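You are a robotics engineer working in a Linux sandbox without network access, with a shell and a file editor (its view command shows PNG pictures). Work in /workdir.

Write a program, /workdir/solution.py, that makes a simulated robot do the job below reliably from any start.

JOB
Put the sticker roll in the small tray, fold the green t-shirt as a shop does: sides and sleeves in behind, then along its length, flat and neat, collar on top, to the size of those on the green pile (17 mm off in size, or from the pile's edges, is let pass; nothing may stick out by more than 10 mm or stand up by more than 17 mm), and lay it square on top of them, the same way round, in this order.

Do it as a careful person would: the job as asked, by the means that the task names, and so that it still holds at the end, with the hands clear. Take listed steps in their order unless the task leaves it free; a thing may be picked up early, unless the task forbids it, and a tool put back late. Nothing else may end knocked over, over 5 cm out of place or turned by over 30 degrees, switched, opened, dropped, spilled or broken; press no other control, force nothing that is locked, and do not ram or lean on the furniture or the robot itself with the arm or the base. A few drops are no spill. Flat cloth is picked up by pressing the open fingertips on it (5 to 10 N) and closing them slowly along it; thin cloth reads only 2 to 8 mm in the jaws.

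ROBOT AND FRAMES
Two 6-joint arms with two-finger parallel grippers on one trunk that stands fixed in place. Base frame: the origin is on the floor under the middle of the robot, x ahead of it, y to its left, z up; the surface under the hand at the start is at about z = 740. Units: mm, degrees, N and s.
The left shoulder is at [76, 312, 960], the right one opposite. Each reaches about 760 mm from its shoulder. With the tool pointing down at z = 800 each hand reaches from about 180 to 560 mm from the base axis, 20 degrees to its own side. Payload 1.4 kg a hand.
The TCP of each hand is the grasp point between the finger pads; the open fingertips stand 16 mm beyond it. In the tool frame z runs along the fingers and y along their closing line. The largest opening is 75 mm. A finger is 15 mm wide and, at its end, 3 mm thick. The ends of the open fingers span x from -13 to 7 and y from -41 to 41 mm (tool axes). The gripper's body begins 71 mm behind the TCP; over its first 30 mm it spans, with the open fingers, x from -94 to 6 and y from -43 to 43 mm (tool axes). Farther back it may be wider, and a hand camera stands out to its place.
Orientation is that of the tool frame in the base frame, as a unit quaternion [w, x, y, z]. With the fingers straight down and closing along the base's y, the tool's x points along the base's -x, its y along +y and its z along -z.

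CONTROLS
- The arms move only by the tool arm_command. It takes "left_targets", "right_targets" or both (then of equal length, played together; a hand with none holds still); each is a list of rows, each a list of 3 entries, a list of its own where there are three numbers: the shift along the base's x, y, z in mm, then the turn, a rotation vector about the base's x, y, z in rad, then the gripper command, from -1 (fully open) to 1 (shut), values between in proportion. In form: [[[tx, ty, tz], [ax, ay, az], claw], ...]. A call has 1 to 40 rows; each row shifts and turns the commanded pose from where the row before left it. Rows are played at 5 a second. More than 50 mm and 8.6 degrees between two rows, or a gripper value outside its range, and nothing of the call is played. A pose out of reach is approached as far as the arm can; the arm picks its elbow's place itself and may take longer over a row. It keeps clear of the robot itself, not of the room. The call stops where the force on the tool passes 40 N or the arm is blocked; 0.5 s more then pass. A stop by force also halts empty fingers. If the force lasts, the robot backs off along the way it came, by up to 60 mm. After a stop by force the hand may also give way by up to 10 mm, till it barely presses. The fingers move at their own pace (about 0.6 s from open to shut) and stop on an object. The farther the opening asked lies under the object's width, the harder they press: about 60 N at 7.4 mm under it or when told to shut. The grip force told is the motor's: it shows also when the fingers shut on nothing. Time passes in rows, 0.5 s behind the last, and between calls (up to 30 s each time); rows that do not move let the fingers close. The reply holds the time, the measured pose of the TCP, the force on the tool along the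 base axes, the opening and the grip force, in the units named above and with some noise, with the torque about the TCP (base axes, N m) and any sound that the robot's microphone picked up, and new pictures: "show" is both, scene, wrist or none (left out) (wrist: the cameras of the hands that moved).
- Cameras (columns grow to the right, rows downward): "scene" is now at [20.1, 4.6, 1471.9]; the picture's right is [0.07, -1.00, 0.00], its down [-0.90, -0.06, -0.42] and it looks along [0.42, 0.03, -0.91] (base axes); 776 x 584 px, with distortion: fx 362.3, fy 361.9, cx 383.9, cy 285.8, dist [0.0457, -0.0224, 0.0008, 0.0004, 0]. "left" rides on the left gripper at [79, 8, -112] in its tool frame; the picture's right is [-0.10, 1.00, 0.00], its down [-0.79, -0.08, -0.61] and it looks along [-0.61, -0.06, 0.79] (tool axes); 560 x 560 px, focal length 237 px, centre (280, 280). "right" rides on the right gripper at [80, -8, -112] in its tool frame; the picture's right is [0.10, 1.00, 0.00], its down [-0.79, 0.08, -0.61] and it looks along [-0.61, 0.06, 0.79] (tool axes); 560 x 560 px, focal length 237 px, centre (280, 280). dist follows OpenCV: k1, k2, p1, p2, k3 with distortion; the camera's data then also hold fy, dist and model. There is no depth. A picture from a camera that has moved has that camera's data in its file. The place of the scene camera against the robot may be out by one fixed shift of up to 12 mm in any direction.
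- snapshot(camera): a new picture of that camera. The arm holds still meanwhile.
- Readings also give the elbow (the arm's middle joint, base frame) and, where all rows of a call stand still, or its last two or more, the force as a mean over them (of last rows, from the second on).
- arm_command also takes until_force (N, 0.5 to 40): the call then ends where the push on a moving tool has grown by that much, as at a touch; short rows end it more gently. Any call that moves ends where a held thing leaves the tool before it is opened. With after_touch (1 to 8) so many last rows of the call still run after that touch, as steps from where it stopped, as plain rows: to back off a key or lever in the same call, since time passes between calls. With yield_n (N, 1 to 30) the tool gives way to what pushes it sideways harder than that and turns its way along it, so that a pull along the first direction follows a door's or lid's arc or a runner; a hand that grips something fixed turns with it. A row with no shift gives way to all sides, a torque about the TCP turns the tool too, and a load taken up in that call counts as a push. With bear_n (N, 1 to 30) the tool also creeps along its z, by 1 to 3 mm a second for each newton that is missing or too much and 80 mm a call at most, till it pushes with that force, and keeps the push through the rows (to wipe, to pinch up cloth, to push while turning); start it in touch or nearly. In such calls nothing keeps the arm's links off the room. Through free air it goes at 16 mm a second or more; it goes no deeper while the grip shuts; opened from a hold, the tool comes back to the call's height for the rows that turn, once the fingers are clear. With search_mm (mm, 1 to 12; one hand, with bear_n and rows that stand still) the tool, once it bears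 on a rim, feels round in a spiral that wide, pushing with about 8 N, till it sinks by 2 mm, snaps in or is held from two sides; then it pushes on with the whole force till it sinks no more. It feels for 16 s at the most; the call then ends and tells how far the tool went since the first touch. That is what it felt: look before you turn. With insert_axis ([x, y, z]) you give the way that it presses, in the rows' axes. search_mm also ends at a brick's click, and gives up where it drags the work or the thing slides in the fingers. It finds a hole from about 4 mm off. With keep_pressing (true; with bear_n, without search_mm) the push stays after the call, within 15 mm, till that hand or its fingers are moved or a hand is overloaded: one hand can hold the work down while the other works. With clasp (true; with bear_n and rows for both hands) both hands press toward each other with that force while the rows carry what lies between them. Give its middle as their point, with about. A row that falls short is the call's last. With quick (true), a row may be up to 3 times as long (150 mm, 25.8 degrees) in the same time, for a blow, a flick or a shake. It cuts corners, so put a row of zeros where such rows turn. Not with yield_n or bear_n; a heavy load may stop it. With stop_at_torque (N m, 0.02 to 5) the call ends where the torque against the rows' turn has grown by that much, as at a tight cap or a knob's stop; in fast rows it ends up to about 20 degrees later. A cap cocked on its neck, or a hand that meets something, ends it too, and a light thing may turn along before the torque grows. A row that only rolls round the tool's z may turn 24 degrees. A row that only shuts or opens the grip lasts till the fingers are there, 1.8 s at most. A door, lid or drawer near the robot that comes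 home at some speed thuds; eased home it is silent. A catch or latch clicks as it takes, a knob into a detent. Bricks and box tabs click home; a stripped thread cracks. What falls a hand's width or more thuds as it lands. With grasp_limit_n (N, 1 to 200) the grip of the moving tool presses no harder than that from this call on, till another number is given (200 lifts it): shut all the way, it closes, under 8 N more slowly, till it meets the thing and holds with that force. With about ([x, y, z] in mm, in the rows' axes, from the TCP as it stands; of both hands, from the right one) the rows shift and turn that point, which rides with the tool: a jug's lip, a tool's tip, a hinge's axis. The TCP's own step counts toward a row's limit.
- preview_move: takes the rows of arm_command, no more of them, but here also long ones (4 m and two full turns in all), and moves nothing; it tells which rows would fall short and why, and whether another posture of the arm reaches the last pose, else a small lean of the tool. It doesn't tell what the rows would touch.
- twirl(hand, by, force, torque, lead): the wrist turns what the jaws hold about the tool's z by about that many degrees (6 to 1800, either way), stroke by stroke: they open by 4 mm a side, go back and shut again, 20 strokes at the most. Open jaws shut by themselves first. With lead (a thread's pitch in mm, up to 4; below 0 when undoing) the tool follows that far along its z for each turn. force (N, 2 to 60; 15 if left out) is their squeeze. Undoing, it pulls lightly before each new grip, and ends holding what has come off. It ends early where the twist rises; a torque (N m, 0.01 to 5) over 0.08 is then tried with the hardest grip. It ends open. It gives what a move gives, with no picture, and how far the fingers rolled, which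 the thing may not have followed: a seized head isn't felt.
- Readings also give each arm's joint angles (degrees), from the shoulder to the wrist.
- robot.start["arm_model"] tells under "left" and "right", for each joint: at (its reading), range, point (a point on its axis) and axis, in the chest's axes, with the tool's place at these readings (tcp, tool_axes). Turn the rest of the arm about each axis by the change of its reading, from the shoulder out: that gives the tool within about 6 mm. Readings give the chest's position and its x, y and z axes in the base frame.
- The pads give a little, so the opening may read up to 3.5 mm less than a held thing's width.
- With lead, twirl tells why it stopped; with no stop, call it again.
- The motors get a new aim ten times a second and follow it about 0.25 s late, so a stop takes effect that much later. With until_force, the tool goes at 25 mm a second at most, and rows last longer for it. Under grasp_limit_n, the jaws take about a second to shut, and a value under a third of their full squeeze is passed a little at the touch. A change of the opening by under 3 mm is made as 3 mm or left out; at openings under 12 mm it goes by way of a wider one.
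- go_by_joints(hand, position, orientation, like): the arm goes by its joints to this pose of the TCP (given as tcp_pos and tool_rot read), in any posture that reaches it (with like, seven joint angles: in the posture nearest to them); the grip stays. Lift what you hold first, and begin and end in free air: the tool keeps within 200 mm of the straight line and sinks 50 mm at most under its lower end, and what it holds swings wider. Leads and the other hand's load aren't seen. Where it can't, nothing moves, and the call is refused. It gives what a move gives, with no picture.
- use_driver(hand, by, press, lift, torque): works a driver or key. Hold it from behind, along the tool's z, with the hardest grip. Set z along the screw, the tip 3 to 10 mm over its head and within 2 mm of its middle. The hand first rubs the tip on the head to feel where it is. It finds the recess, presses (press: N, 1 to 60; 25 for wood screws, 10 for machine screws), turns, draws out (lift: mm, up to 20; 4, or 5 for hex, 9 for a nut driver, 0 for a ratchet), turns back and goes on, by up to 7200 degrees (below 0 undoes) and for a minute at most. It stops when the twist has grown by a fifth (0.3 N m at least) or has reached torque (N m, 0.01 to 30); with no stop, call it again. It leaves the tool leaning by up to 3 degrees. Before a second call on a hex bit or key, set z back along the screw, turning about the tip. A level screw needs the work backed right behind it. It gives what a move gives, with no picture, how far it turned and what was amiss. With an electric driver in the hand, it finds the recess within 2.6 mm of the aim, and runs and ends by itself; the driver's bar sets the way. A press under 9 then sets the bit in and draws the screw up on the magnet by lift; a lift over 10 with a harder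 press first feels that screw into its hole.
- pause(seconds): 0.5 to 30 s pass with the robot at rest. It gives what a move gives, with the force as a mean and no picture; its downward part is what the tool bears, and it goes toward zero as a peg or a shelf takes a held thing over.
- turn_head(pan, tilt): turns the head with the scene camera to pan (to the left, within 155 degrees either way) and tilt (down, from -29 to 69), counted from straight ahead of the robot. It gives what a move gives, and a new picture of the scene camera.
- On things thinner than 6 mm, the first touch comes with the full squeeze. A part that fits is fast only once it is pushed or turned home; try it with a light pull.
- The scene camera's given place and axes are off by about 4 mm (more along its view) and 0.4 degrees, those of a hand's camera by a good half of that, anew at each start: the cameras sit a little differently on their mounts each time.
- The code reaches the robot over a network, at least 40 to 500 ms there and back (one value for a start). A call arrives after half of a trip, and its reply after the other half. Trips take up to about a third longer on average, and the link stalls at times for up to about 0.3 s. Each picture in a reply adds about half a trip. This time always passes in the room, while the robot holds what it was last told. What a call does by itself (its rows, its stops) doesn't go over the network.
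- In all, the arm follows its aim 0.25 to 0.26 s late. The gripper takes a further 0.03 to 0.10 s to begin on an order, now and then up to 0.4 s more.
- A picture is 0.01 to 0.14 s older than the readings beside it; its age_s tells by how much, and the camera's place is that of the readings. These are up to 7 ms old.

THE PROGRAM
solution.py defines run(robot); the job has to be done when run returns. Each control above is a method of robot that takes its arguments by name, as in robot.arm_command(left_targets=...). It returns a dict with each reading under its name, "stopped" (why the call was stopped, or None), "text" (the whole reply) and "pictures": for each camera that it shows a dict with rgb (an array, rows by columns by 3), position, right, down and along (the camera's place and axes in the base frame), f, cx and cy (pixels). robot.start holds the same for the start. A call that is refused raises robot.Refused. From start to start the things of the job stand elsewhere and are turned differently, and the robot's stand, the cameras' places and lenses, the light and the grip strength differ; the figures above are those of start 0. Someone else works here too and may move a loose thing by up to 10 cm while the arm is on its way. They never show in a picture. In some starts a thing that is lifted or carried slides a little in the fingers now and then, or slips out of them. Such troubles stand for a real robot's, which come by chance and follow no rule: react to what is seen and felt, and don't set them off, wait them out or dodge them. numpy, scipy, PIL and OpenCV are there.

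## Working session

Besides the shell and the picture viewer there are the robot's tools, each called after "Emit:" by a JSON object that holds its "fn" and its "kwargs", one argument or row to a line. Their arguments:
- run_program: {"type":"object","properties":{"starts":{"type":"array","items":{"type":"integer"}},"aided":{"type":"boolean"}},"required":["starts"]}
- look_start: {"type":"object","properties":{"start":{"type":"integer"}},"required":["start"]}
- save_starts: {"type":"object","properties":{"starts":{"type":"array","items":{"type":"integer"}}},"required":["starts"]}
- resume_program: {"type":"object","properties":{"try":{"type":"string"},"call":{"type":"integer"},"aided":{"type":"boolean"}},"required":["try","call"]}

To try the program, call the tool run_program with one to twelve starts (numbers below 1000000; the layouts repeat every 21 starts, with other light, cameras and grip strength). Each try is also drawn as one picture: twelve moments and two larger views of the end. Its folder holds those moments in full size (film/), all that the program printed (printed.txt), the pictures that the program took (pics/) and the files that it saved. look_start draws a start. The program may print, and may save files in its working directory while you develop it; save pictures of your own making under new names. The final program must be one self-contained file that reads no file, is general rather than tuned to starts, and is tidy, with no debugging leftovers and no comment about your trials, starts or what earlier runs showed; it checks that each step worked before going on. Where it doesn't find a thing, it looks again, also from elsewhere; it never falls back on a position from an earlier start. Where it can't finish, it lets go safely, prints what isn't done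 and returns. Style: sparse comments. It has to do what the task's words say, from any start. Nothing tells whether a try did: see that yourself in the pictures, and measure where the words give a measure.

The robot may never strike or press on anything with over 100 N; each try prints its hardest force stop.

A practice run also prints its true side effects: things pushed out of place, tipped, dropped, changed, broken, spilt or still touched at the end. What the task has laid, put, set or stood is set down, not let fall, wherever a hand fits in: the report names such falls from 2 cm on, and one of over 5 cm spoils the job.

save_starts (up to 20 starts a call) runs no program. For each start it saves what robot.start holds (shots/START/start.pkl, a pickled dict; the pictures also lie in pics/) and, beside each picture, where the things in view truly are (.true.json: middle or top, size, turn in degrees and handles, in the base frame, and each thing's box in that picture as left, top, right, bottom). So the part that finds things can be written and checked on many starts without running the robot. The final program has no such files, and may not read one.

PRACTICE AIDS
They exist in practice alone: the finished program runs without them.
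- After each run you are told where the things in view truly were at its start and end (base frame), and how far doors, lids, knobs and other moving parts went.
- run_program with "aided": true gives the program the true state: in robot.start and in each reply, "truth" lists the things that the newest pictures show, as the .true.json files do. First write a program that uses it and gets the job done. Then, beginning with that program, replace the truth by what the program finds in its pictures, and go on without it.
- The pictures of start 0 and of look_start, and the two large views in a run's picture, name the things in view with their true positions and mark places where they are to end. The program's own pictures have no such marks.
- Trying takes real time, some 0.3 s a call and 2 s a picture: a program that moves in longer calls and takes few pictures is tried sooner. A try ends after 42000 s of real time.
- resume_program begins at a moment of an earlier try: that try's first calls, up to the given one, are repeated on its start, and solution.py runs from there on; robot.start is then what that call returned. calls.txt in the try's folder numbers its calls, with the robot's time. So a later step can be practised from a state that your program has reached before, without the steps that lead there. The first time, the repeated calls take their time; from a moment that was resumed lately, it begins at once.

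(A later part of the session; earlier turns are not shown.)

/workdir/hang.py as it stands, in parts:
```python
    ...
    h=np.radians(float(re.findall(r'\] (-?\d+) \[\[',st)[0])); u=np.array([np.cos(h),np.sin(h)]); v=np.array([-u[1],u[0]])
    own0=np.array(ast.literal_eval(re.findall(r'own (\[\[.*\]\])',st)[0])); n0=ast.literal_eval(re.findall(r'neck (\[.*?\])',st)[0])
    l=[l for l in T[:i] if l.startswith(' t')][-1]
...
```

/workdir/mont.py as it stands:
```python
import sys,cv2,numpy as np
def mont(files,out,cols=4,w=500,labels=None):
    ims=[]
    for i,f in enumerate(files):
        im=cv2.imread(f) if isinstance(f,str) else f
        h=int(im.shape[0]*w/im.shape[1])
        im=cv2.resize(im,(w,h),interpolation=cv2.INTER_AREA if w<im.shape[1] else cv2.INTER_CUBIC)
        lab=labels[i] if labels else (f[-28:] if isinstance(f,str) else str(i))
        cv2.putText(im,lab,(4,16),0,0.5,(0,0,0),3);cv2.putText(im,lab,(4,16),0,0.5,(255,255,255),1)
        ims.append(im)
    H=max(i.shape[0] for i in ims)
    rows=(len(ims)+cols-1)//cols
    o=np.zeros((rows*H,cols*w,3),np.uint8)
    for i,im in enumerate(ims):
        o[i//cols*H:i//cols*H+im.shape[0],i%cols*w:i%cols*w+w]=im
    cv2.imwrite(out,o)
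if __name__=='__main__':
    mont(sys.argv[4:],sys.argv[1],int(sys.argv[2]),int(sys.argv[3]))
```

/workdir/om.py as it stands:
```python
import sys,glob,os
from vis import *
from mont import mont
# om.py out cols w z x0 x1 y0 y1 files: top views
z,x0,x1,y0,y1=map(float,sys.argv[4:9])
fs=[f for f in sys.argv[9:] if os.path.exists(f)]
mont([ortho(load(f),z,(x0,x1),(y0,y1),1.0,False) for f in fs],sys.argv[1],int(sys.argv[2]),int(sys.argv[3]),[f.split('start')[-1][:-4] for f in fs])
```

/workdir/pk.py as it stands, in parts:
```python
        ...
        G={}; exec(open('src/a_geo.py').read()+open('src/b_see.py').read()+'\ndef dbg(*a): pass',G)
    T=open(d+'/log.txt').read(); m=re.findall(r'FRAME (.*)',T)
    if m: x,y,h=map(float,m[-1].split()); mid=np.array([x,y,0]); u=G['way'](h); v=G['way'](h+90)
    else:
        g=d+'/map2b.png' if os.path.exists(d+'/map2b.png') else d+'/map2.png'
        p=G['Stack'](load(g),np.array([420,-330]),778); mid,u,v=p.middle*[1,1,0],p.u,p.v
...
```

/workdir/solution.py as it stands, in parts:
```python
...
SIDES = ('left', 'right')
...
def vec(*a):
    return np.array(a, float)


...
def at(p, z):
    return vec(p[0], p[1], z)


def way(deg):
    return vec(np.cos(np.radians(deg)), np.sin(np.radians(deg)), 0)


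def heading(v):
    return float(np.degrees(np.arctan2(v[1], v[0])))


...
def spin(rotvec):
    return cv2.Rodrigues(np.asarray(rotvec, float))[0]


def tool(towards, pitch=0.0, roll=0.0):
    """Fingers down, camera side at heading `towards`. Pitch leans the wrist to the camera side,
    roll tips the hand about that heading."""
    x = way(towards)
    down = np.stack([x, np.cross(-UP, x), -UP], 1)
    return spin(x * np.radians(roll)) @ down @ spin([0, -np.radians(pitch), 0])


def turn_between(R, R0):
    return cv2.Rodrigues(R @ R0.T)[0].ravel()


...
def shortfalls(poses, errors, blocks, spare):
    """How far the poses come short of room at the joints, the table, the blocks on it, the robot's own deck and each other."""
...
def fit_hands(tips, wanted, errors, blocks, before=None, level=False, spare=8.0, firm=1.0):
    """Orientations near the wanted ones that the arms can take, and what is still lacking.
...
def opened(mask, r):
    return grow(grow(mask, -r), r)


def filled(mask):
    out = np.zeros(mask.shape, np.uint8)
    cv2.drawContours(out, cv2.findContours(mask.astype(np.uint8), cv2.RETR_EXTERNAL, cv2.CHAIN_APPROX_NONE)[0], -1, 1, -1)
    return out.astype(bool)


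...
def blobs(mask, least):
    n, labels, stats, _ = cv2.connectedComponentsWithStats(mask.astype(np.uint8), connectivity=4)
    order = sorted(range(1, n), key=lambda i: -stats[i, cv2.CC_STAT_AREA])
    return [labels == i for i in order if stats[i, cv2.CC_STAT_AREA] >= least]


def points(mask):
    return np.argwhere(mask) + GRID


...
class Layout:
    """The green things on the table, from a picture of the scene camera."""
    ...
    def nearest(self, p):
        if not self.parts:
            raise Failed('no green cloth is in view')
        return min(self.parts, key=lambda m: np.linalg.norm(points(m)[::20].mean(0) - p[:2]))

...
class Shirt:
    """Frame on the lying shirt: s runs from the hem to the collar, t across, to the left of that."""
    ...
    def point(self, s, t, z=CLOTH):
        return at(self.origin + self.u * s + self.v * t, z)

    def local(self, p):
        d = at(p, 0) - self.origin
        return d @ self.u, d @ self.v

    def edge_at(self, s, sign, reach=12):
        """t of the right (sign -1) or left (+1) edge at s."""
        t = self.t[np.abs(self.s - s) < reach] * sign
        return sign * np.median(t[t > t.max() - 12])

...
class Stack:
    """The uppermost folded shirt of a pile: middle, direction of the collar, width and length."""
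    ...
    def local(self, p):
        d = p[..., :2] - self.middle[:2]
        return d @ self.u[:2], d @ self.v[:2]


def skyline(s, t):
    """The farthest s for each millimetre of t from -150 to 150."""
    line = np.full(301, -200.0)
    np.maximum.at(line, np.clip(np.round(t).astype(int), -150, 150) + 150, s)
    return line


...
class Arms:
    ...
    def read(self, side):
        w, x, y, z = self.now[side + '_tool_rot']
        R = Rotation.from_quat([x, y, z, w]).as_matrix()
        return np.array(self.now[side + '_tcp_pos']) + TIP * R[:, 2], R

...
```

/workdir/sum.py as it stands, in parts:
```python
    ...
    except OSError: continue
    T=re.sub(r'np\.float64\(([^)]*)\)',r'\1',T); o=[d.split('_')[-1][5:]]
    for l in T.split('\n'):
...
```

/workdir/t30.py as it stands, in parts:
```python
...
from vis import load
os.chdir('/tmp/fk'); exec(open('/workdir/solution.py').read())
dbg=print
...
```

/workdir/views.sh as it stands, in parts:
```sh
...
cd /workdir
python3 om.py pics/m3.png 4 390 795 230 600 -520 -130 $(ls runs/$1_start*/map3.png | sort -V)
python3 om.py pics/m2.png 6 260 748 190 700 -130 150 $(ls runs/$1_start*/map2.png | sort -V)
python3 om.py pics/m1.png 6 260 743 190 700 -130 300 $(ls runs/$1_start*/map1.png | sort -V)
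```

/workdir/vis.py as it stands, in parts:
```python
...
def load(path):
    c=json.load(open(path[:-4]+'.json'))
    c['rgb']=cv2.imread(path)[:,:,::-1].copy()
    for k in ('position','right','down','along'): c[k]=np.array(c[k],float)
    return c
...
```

View /workdir/pics/b.png

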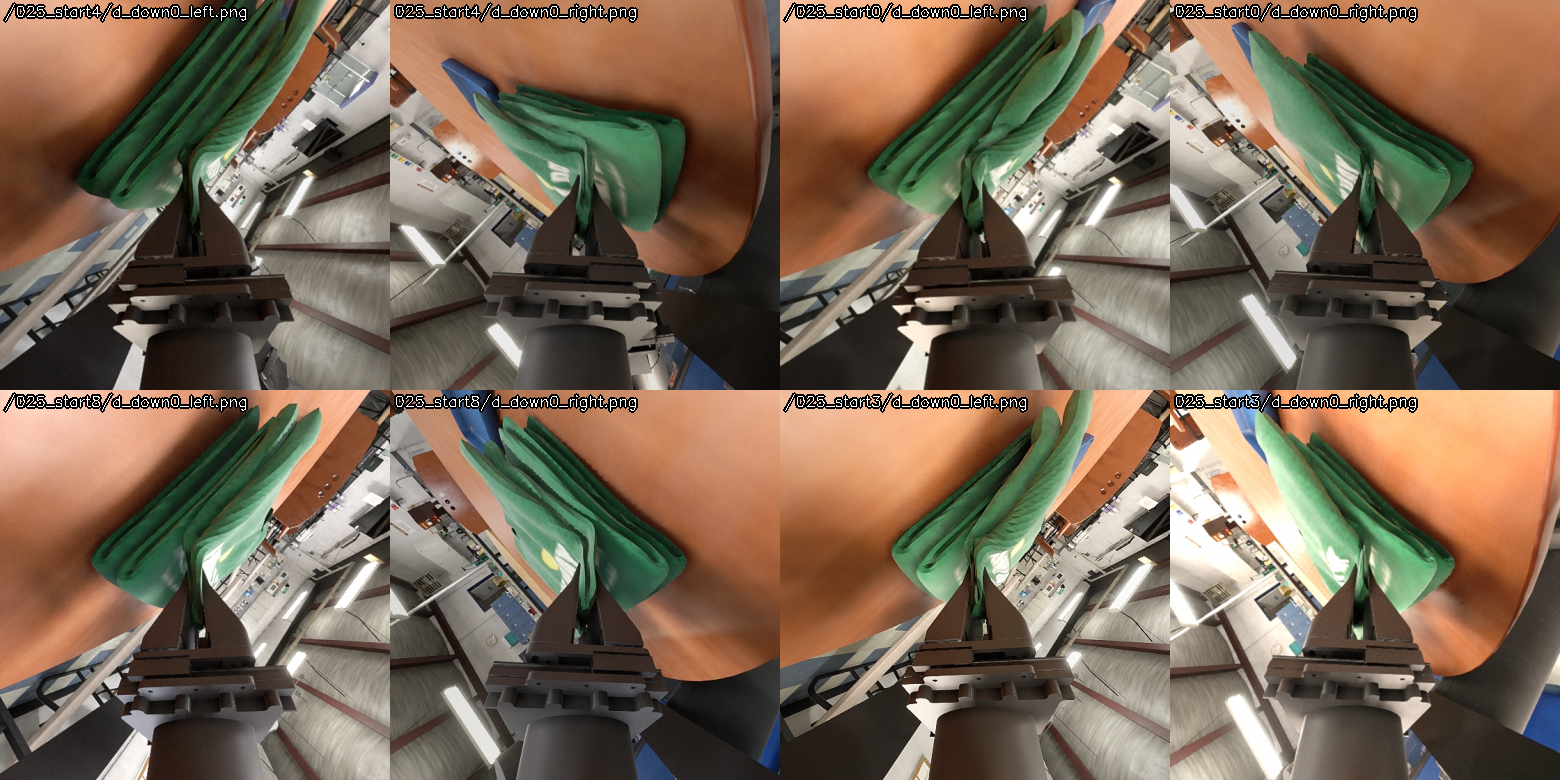

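View /workdir/pics/m3.png

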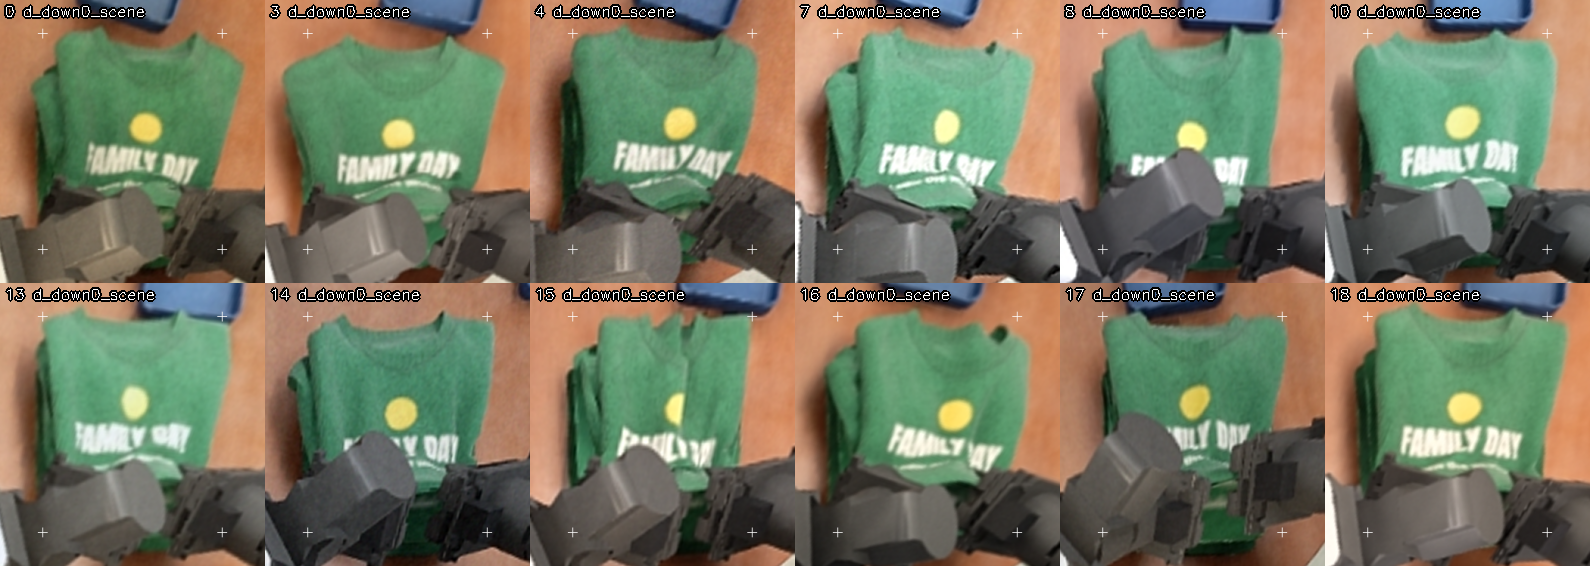

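```bash
cd /workdir && for k in 0 3 4 7 8 10 13 14 15 16 17 18; do echo -n "$k: "; awk '/PINCH d/{f=1} /LAY/{f=0} f&&/off/' runs/025_start$k/log.txt | sed -E "s/ +off //; s/\} .*//; s/[ '{]//g" | sed -n '1p;3p;6p;7p;9p;12p;14p' | tr '\n' ' '; echo; done
cat > t31.py <<'E'
import glob,os,re,ast
from vis import load
os.chdir('/tmp/fk'); exec(open('/workdir/solution.py').read())
rows=[]
for d in sorted(glob.glob('/workdir/runs/02[1245]_*')):
    if not os.path.exists(d+'/map3.png'): continue
    g=d+'/map2b.png' if os.path.exists(d+'/map2b.png') else d+'/map2.png'
    pile=Stack(load(g),vec(420,-330),778); cam=load(d+'/map3.png')
    l=[l for l in open(d+'/log.txt') if l.startswith('END top')][0]
    C=np.array(ast.literal_eval(l[l.index('[['):l.index(']]')+2])); neck=ast.literal_eval(re.findall(r'neck (\[.*?\])',l)[0])
    lay=Layout(cam,790); part=lay.nearest(pile.middle); light=lay.colours.light
    top=filled(blobs(opened(part&(light>0.7*np.median(light[part&lay.colours.green])),3),5000)[0])
    s,t=pile.local(points(top)); b=s>30; a=(s<-60)
    r=[t[b].min(),t[b].max(),t[a].min(),t[a].max(),s[abs(t+60)<10].min(),s[abs(t-60)<10].min(),np.median(skyline(s,t)[130:171])]
    tr=[C[2,1],C[3,1],C[0,1],C[1,1],C[0,0],C[1,0],neck[0]]
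    rows.append(np.subtract(r,tr)); print(d[-11:],np.round(r).astype(int),np.round(rows[-1]).astype(int),round(pile.width),round(pile.length))
print(np.median(rows,0).round(1),np.std(rows,0).round(1))
E
python3 t31.py
```

```text
0: l:[-6,-8,1],r:[-1,0,0] l:[0,-3,0],r:[2,1,3] 
3: l:[-4,-5,0],r:[-1,0,0] 
4: l:[-4,-8,0],r:[3,5,7] l:[0,-4,0],r:[4,4,10] l:[-1,-8,0],r:[5,9,16] l:[-1,-9,0],r:[5,11,19] 
7: l:[0,-1,0],r:[2,2,3] l:[0,-3,0],r:[4,3,6] l:[-1,-7,0],r:[7,8,13] 
8: l:[-9,-8,1],r:[-1,0,0] 
10: l:[-6,-9,1],r:[-1,0,0] l:[-2,-3,0],r:[0,0,0] l:[0,-4,0],r:[3,2,6] l:[0,-5,0],r:[4,3,8] 
13: l:[-7,-9,1],r:[-1,0,0] l:[-2,-3,0],r:[0,0,1] l:[0,-2,0],r:[3,3,6] l:[0,-4,0],r:[4,4,7] 
14: l:[-7,-6,1],r:[-1,0,0] l:[-15,-13,3],r:[0,0,0] 
15: l:[-8,-6,1],r:[-1,0,0] l:[0,0,0],r:[-4,-3,1] 
16: l:[-5,-9,0],r:[2,3,5] l:[-1,-4,0],r:[3,4,6] l:[0,-6,0],r:[7,6,13] l:[0,-7,0],r:[7,8,15] 
17: l:[-6,-3,0],r:[-1,0,0] l:[-16,-7,3],r:[0,0,0] l:[0,0,0],r:[-12,-3,2] 
18: l:[-5,-9,1],r:[-1,0,1] l:[0,-1,0],r:[2,2,4] l:[0,-4,0],r:[5,7,10] 
/021_start0 [ -97   99  -91   94 -114 -114   87] [-174   27   -5  188  -14 -214  -25] 174 216
/021_start1 [-105  100  -75   98 -122 -110  103] [-184    8   -9  195  -15 -206   -5] 172 216
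021_start13 [-117   93  -88   90 -122 -100  115] [-197  151   41   31 -194 -201   17] 173 216
021_start17 [-108   97  -91   79 -108 -117   99] [-183  183    9  -23 -205 -202   -4] 174 218
/021_start2 [-106   94 -100   98 -114 -116  113] [-164  187   11   32 -196 -193   23] 173 217
/021_start3 [-111   98  -91   92 -113 -116   98] [-206  186   18   -9 -199 -209   -5] 172 215
/021_start4 [-115  103  -89   81 -120 -109  107] [-191   17  -20  183    0 -200    1] 172 215
/021_start5 [-108   95  -88  100 -114 -113   97] [-207   26   -2  174  -25 -223  -12] 176 219
/021_start6 [ -94   88  -85   78 -120 -125   88] [-176   17   -1  165  -11 -219   -9] 173 218
/021_start7 [-105   92  -80   96 -119 -108   95] [-196    1  -14  199  -13 -200   -9] 172 215
/021_start8 [-109   90  -97   73 -121 -116   97] [-170  179    6   -2 -210 -196   -2] 172 216
/021_start9 [-103   97  -88   87 -122 -107  107] [-194  163   32    9 -207 -224   -6] 170 215
/022_start0 [-105  118  -97   95 -110 -118  100] [ -9   0  -6   8 -12  -7  -4] 174 217
/022_start1 [-103  117  -85   96 -112 -118   95] [ -2  12   3   8 -15  -7  -7] 172 216
022_start13 [-114  107  -94   96 -112 -111  104] [  0  -5  -4   5 -10  -3  -4] 173 216
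022_start17 [-109  111 -103   84 -104 -111  103] [-16  -3  -9   8 -16  -1  -3] 174 218
/022_start2 [-106  110  -90   84 -105 -107   98] [ 2 17 -8  2 -9 -1 -2] 173 217
/022_start4 [-110  119  -83   93 -110 -108  101] [-7  9 -5  1 -8 -7 -7] 172 215
/022_start5 [-117   95 -100   78 -108 -110   98] [-12   1 -10  -4 -10  -8  -4] 177 218
/022_start6 [-122   98  -91   88 -116 -111  103] [-8 -5 -8 -2 -8 -3  1] 173 217
/022_start7 [-116   84  -89   90 -111 -109  104] [ -7 -26 -11  -4  -4 -13  -6] 172 215
/022_start8 [-108  110  -99   85 -110 -105   95] [ -9  -3 -14  -1  -1   2  -2] 172 215
/022_start9 [-111  107  -90   94 -121 -114   98] [  2   3 -20  -1  -3  -9  -4] 170 214
/024_start1 [-108  106  -85   86 -112 -111   98] [-3 17 -3  7 -7  2 -5] 172 215
024_start15 [ -98   72  -87   79 -101 -104   91] [-10   0  -7  -1  -7  -7  -3] 175 217
024_start16 [-105   76  -76   90 -114 -109  103] [  3   2 -12   3  -6   1  -4] 171 213
024_start18 [ -96   80  -68   99 -123 -112   97] [ -1 -36   6  13 -30  -4  -3] 174 219
/024_start7 [ -78   85  -62  102 -118 -115   93] [ -9 -25  14  17 -19  -6 -14] 172 215
/024_start9 [ -94  102  -87   88 -122 -125   98] [ 0  7 -9  2  0 -1 -4] 170 215
/025_start0 [-111  113  -85   91 -106 -115   97] [ -2  10 -13   0  -5  -6  -5] 174 216
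025_start10 [-107  107 -102   84 -110 -109   96] [  0   5  -5   5 -12   3  -5] 172 214
025_start13 [-108   89  -80   91 -119 -107  100] [-7 -7 -9 -2 -2 -7 -5] 173 215
025_start14 [-102   92  -96   78 -107 -112   96] [ -6  -2 -16  -4  -8  -7  -5] 174 216
025_start15 [ -93   93  -97   67 -110 -118  107] [-15  22  -9   6 -11  -2   6] 175 217
025_start16 [-103   98  -88   83 -105 -101  101] [ -2  -3 -14   0  -6   4  -3] 171 213
025_start17 [ -99   95  -87   81 -111 -115   95] [-11  -2 -12   9  -4  -1  -3] 174 218
025_start18 [-112   98  -89   89 -119 -109   97] [-5  0 -4  1 -8 -9 -4] 174 219
/025_start3 [-115  120  -88   95 -108 -116   99] [  0   2  -4   1 -12  -7  -4] 172 215
/025_start4 [-107   87  -81   86 -124 -112  102] [  2   1 -18   1   2  -7  -1] 172 215
/025_start7 [-104   88  -87   82 -110 -122   96] [  1  -4 -10   0  -5  -2  -6] 172 215
/025_start8 [-102   88  -92   81 -108 -106  101] [-10  -6  -4  -3  -7  -2  -3] 172 215
[-8.5  1.8 -6.6  2.3 -9.7 -6.7 -4.3] [83.2 62.5 12.5 64.6 68.4 92.7  7.1]
```

```bash
cd /workdir && cat > t32.py <<'E'
import glob,os,re,ast,sys
from vis import load
os.chdir('/tmp/fk'); exec(open('/workdir/solution.py').read())
rows=[]
for d in sorted(glob.glob('/workdir/runs/%s_*'%sys.argv[1])):
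    if not os.path.exists(d+'/map2.png'): continue
    T=re.sub(r'np\.float64\(([^)]*)\)',r'\1',open(d+'/log.txt').read())
    l1=Layout(load(d+'/map1.png')); one=Shirt(l1,l1.nearest(vec(450,0)),way(8))
    l2=Layout(load(d+'/map2.png')); st=Shirt(l2,l2.nearest(vec(450,0)),one.u)
    f=[l for l in T.split('\n') if l.startswith('fold 1')][0]
    pl={s:vec(*map(float,re.findall(r"'%s': array\(\[(.*?)\]"%s,f)[0].split(','))) for s in SIDES}
    b=ast.literal_eval([l for l in T.split('\n') if l.startswith('PINCH b')][0][8:]); b={x[0]:x[1:] for x in b}
    s1,t1=one.local(one.spot); s2,t2=st.local(st.spot)
    r=[t1-one.edge_at(370,-1),t2-st.edge_at(370,-1),one.local(pl['left'])[1]-t1,st.edge_at(370,1)-t2,one.local(st.point(370,st.edge_at(370,-1)))[1]-one.edge_at(370,-1),one.local(st.point(370,st.edge_at(370,1)))[1]-one.local(pl['left'])[1],
       one.local(st.point(40,st.edge_at(40,-1)))[1]-one.edge_at(40,-1),one.local(st.point(40,st.edge_at(40,1)))[1]-one.local(pl['right'])[1]]
    rows.append(r); print(d[-11:],'Rmargin %d>%d Lmargin %d>%d | top dR %d dL %d | hem dR %d dL %d'%tuple(np.round(r)),b['left'],b['right'][2])
print(np.mean(rows,0).round(1),np.std(rows,0).round(1))
E
python3 t32.py '02[45]' | sed -E 's/, /,/g; s/\.0\b//g'; python3 om.py pics/a.png 6 265 748 190 720 -170 130 $(ls -d runs/025_* | sort -V | sed 's,$,/map2.png,')
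```

```text
/024_start1 Rmargin 88>81 Lmargin 88>82 | top dR 5 dL -9 | hem dR 0 dL 0 ([4,-2,-2],[4,6,-2],3.7) 3.3
024_start11 Rmargin 84>86 Lmargin 85>85 | top dR -3 dL -1 | hem dR 2 dL 3 ([4,-2,-4],[4,5,-2],3.7) 3.5
024_start15 Rmargin 85>79 Lmargin 84>75 | top dR -6 dL -22 | hem dR 2 dL -1 ([4,-1,-4],[4,7,-2],3.6) 4.3
024_start16 Rmargin 88>72 Lmargin 89>85 | top dR -3 dL -23 | hem dR 9 dL 6 ([-3,0,-8],[-2,7,-4],3.2) 3.6
024_start18 Rmargin 90>84 Lmargin 79>77 | top dR -1 dL -10 | hem dR -3 dL 4 ([4,-2,-3],[6,3,-1],4.1) 3.8
024_start19 Rmargin 88>77 Lmargin 89>83 | top dR 8 dL -9 | hem dR 9 dL -2 ([3,-2,-0],[2,3,-0],3.4) 4
/024_start2 Rmargin 86>76 Lmargin 83>81 | top dR -8 dL -20 | hem dR -4 dL -5 ([6,-3,2],[6,4,-1],3.4) 3.5
/024_start3 Rmargin 89>87 Lmargin 88>83 | top dR 5 dL -2 | hem dR -5 dL -3 ([6,-2,5],[6,3,0],3.4) 3.4
/024_start7 Rmargin 86>77 Lmargin 83>80 | top dR -4 dL -16 | hem dR 1 dL 1 ([4,-4,-4],[4,2,-2],3.6) 3.6
/024_start9 Rmargin 88>78 Lmargin 89>88 | top dR 4 dL -7 | hem dR 7 dL 6 ([1,-1,-8],[1,7,-3],3.5) 3.1
/025_start0 Rmargin 90>87 Lmargin 91>83 | top dR 1 dL -9 | hem dR -11 dL 4 ([3,-2,-3],[3,7,-1],3.4) 3.4
025_start10 Rmargin 92>93 Lmargin 97>90 | top dR -3 dL -8 | hem dR -5 dL -4 ([1,-2,-0],[-0,5,-2],3.8) 3
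025_start13 Rmargin 93>87 Lmargin 88>82 | top dR 1 dL -11 | hem dR -8 dL -7 ([5,-1,4],[5,5,-0],3.7) 3.7
025_start14 Rmargin 94>86 Lmargin 94>93 | top dR 7 dL -2 | hem dR -3 dL 14 ([6,-2,-3],[7,6,-1],3.4) 2.5
025_start15 Rmargin 89>79 Lmargin 92>83 | top dR 5 dL -14 | hem dR -6 dL -1 ([9,-1,-1],[8,6,-1],4) 4
025_start16 Rmargin 88>77 Lmargin 102>94 | top dR 8 dL -11 | hem dR -2 dL 4 ([-1,-1,-8],[-2,9,-4],3.6) 3.6
025_start17 Rmargin 87>81 Lmargin 94>79 | top dR 8 dL -13 | hem dR 2 dL 5 ([5,-2,-3],[7,5,-2],3.1) 3
025_start18 Rmargin 92>87 Lmargin 97>90 | top dR -5 dL -16 | hem dR 0 dL 6 ([-1,1,-8],[-2,9,-2],3.8) 4.3
/025_start3 Rmargin 94>94 Lmargin 95>96 | top dR -5 dL -4 | hem dR -3 dL -1 ([-3,2,-4],[-1,8,-3],3.7) 3.1
/025_start4 Rmargin 83>68 Lmargin 99>96 | top dR 3 dL -14 | hem dR 7 dL -1 ([-4,2,-6],[-4,10,-4],3.5) 3.5
/025_start7 Rmargin 93>85 Lmargin 96>88 | top dR 6 dL -11 | hem dR 0 dL -2 ([-1,-1,-7],[-1,5,-3],3.7) 3.2
/025_start8 Rmargin 87>88 Lmargin 94>85 | top dR -3 dL -11 | hem dR -4 dL 7 ([2,-0,-8],[3,9,-4],3.5) 2.8
[ 88.8  82.2  90.7  85.3   1.  -11.1  -0.7   1.5] [3.1 6.5 5.7 5.8 5.  5.9 5.2 4.7]
```

View /workdir/pics/a.png

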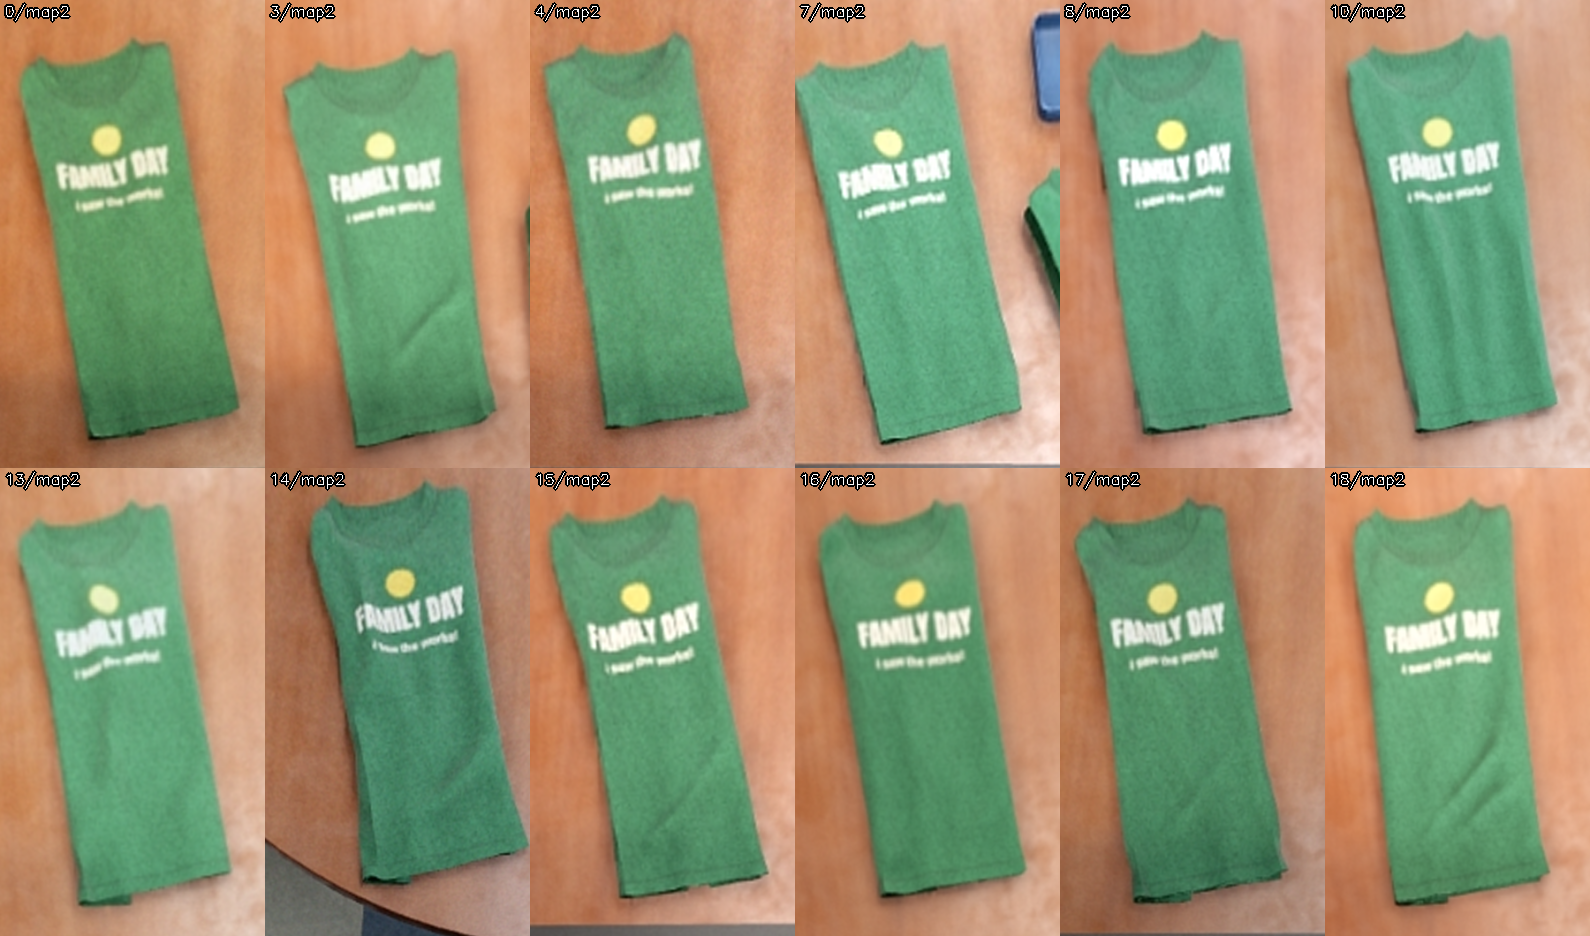

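```bash
cd /workdir && grep -h "^ROLL" runs/024_*/log.txt | awk '{print $NF}' | sort -n | tail -5 | tr '\n' ' '; cat > t33.py <<'E'
import os
os.chdir('/tmp/fk'); exec(open('/workdir/solution.py').read())
E0={s:np.zeros(6) for s in SIDES}
def st(m,h,s,z,roll,lean,apart=50,spare=8):
    u,v=way(h),way(h+90); out={'left':v,'right':-v}; Q=spin(-v*np.radians(roll))
    tips={k:at(m+s*u,z)+out[k]*apart for k in SIDES}; W={k:Q@tool(heading(out[k]),lean[k]) for k in SIDES}
    p,l=fit_hands(tips,W,E0,[(at(m,782),u,229,189)],spare=spare)
    why=''
    for k in SIDES:
        sh=shortfalls({k:(tips[k],W[k])},E0,[],spare)
        if sh.max()>0: why+=' %s%d:%d'%(k[0],sh.argmax(),sh.max())
    return '%2d/%2d%-14s'%(*[np.degrees(np.linalg.norm(turn_between(p[k][1],W[k]))) for k in SIDES],why)
for L in (dict(left=37,right=29),dict(left=44,right=22)):
  print(L)
  for x,y,h in ((384,-315,12),(420,-239,19),(424,-298,16),(432,-268,7),(391,-277,-17),(435,-299,-2),(448,-256,2)):
    m=vec(x,y,0)
    print((x,y,h),'far',*[st(m,h,122,958,r,L) for r in (15,32)],'low',*[st(m,h,-58,800,r,L) for r in (35,45)],st(m,h,-58,800,45,L,spare=3))
E
python3 t33.py
```

```text
5 23 35 62 62 {'left': 37, 'right': 29}
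(384, -315, 12) far 18/ 5 l0:53 r4:6    11/ 6 l0:31 r4:9    low  8/23 r4:39          9/25 l5:0 r4:46     7/21 r4:41        
(420, -239, 19) far  8/ 3 l0:24 r2:9     0/ 1 l0:1 r4:2     low  5/14 r4:23          6/15 r4:27          3/11 r4:22        
(424, -298, 16) far 19/ 6 l0:56 r2:18   12/ 6 l0:34 r4:9    low  7/21 r4:33          9/22 r4:39          6/18 r4:34        
(432, -268, 7) far 21/ 1 l0:60 r2:3    11/ 0 l0:30         low  2/ 5 r4:9           2/ 6 r4:10          0/ 3 r4:5         
(391, -277, -17) far 32/ 0 l0:88         18/ 0 l0:48         low  0/ 8 r1:8           0/17 r1:18          0/12 r1:13        
(435, -299, -2) far 34/ 0 l0:90         23/ 0 l0:56         low  0/ 0 r4:1           0/ 1 r4:2           0/ 0              
(448, -256, 2) far 25/ 0 l0:70 r2:0    14/ 0 l0:37         low  0/ 0                0/ 0                0/ 0              
{'left': 44, 'right': 22}
(384, -315, 12) far 12/ 1 l0:36 r4:2     5/ 2 l0:14 r4:3    low  6/18 r4:29          8/19 r4:34          4/16 r4:29        
(420, -239, 19) far  2/ 0 l0:6 r2:2      0/ 0               low  3/ 9 r4:14          4/10 r4:16          0/ 6 r4:11        
(424, -298, 16) far 13/ 2 l0:38 r2:6     6/ 2 l0:17 r4:3    low  5/16 r4:24          6/16 r4:28          3/13 r4:23        
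(432, -268, 7) far 15/ 0 l0:44          6/ 0 l0:16         low  0/ 0 r4:1           0/ 1 r4:1           0/ 0              
(391, -277, -17) far 28/ 0 l0:78         15/ 0 l0:40         low  0/ 7 r1:8           0/17 r1:17          0/12 r1:12        
(435, -299, -2) far 29/ 0 l0:76         18/ 0 l0:44         low  0/ 0                0/ 0                0/ 0              
(448, -256, 2) far 20/ 0 l0:56          9/ 0 l0:25         low  0/ 0                0/ 0                0/ 0              
```

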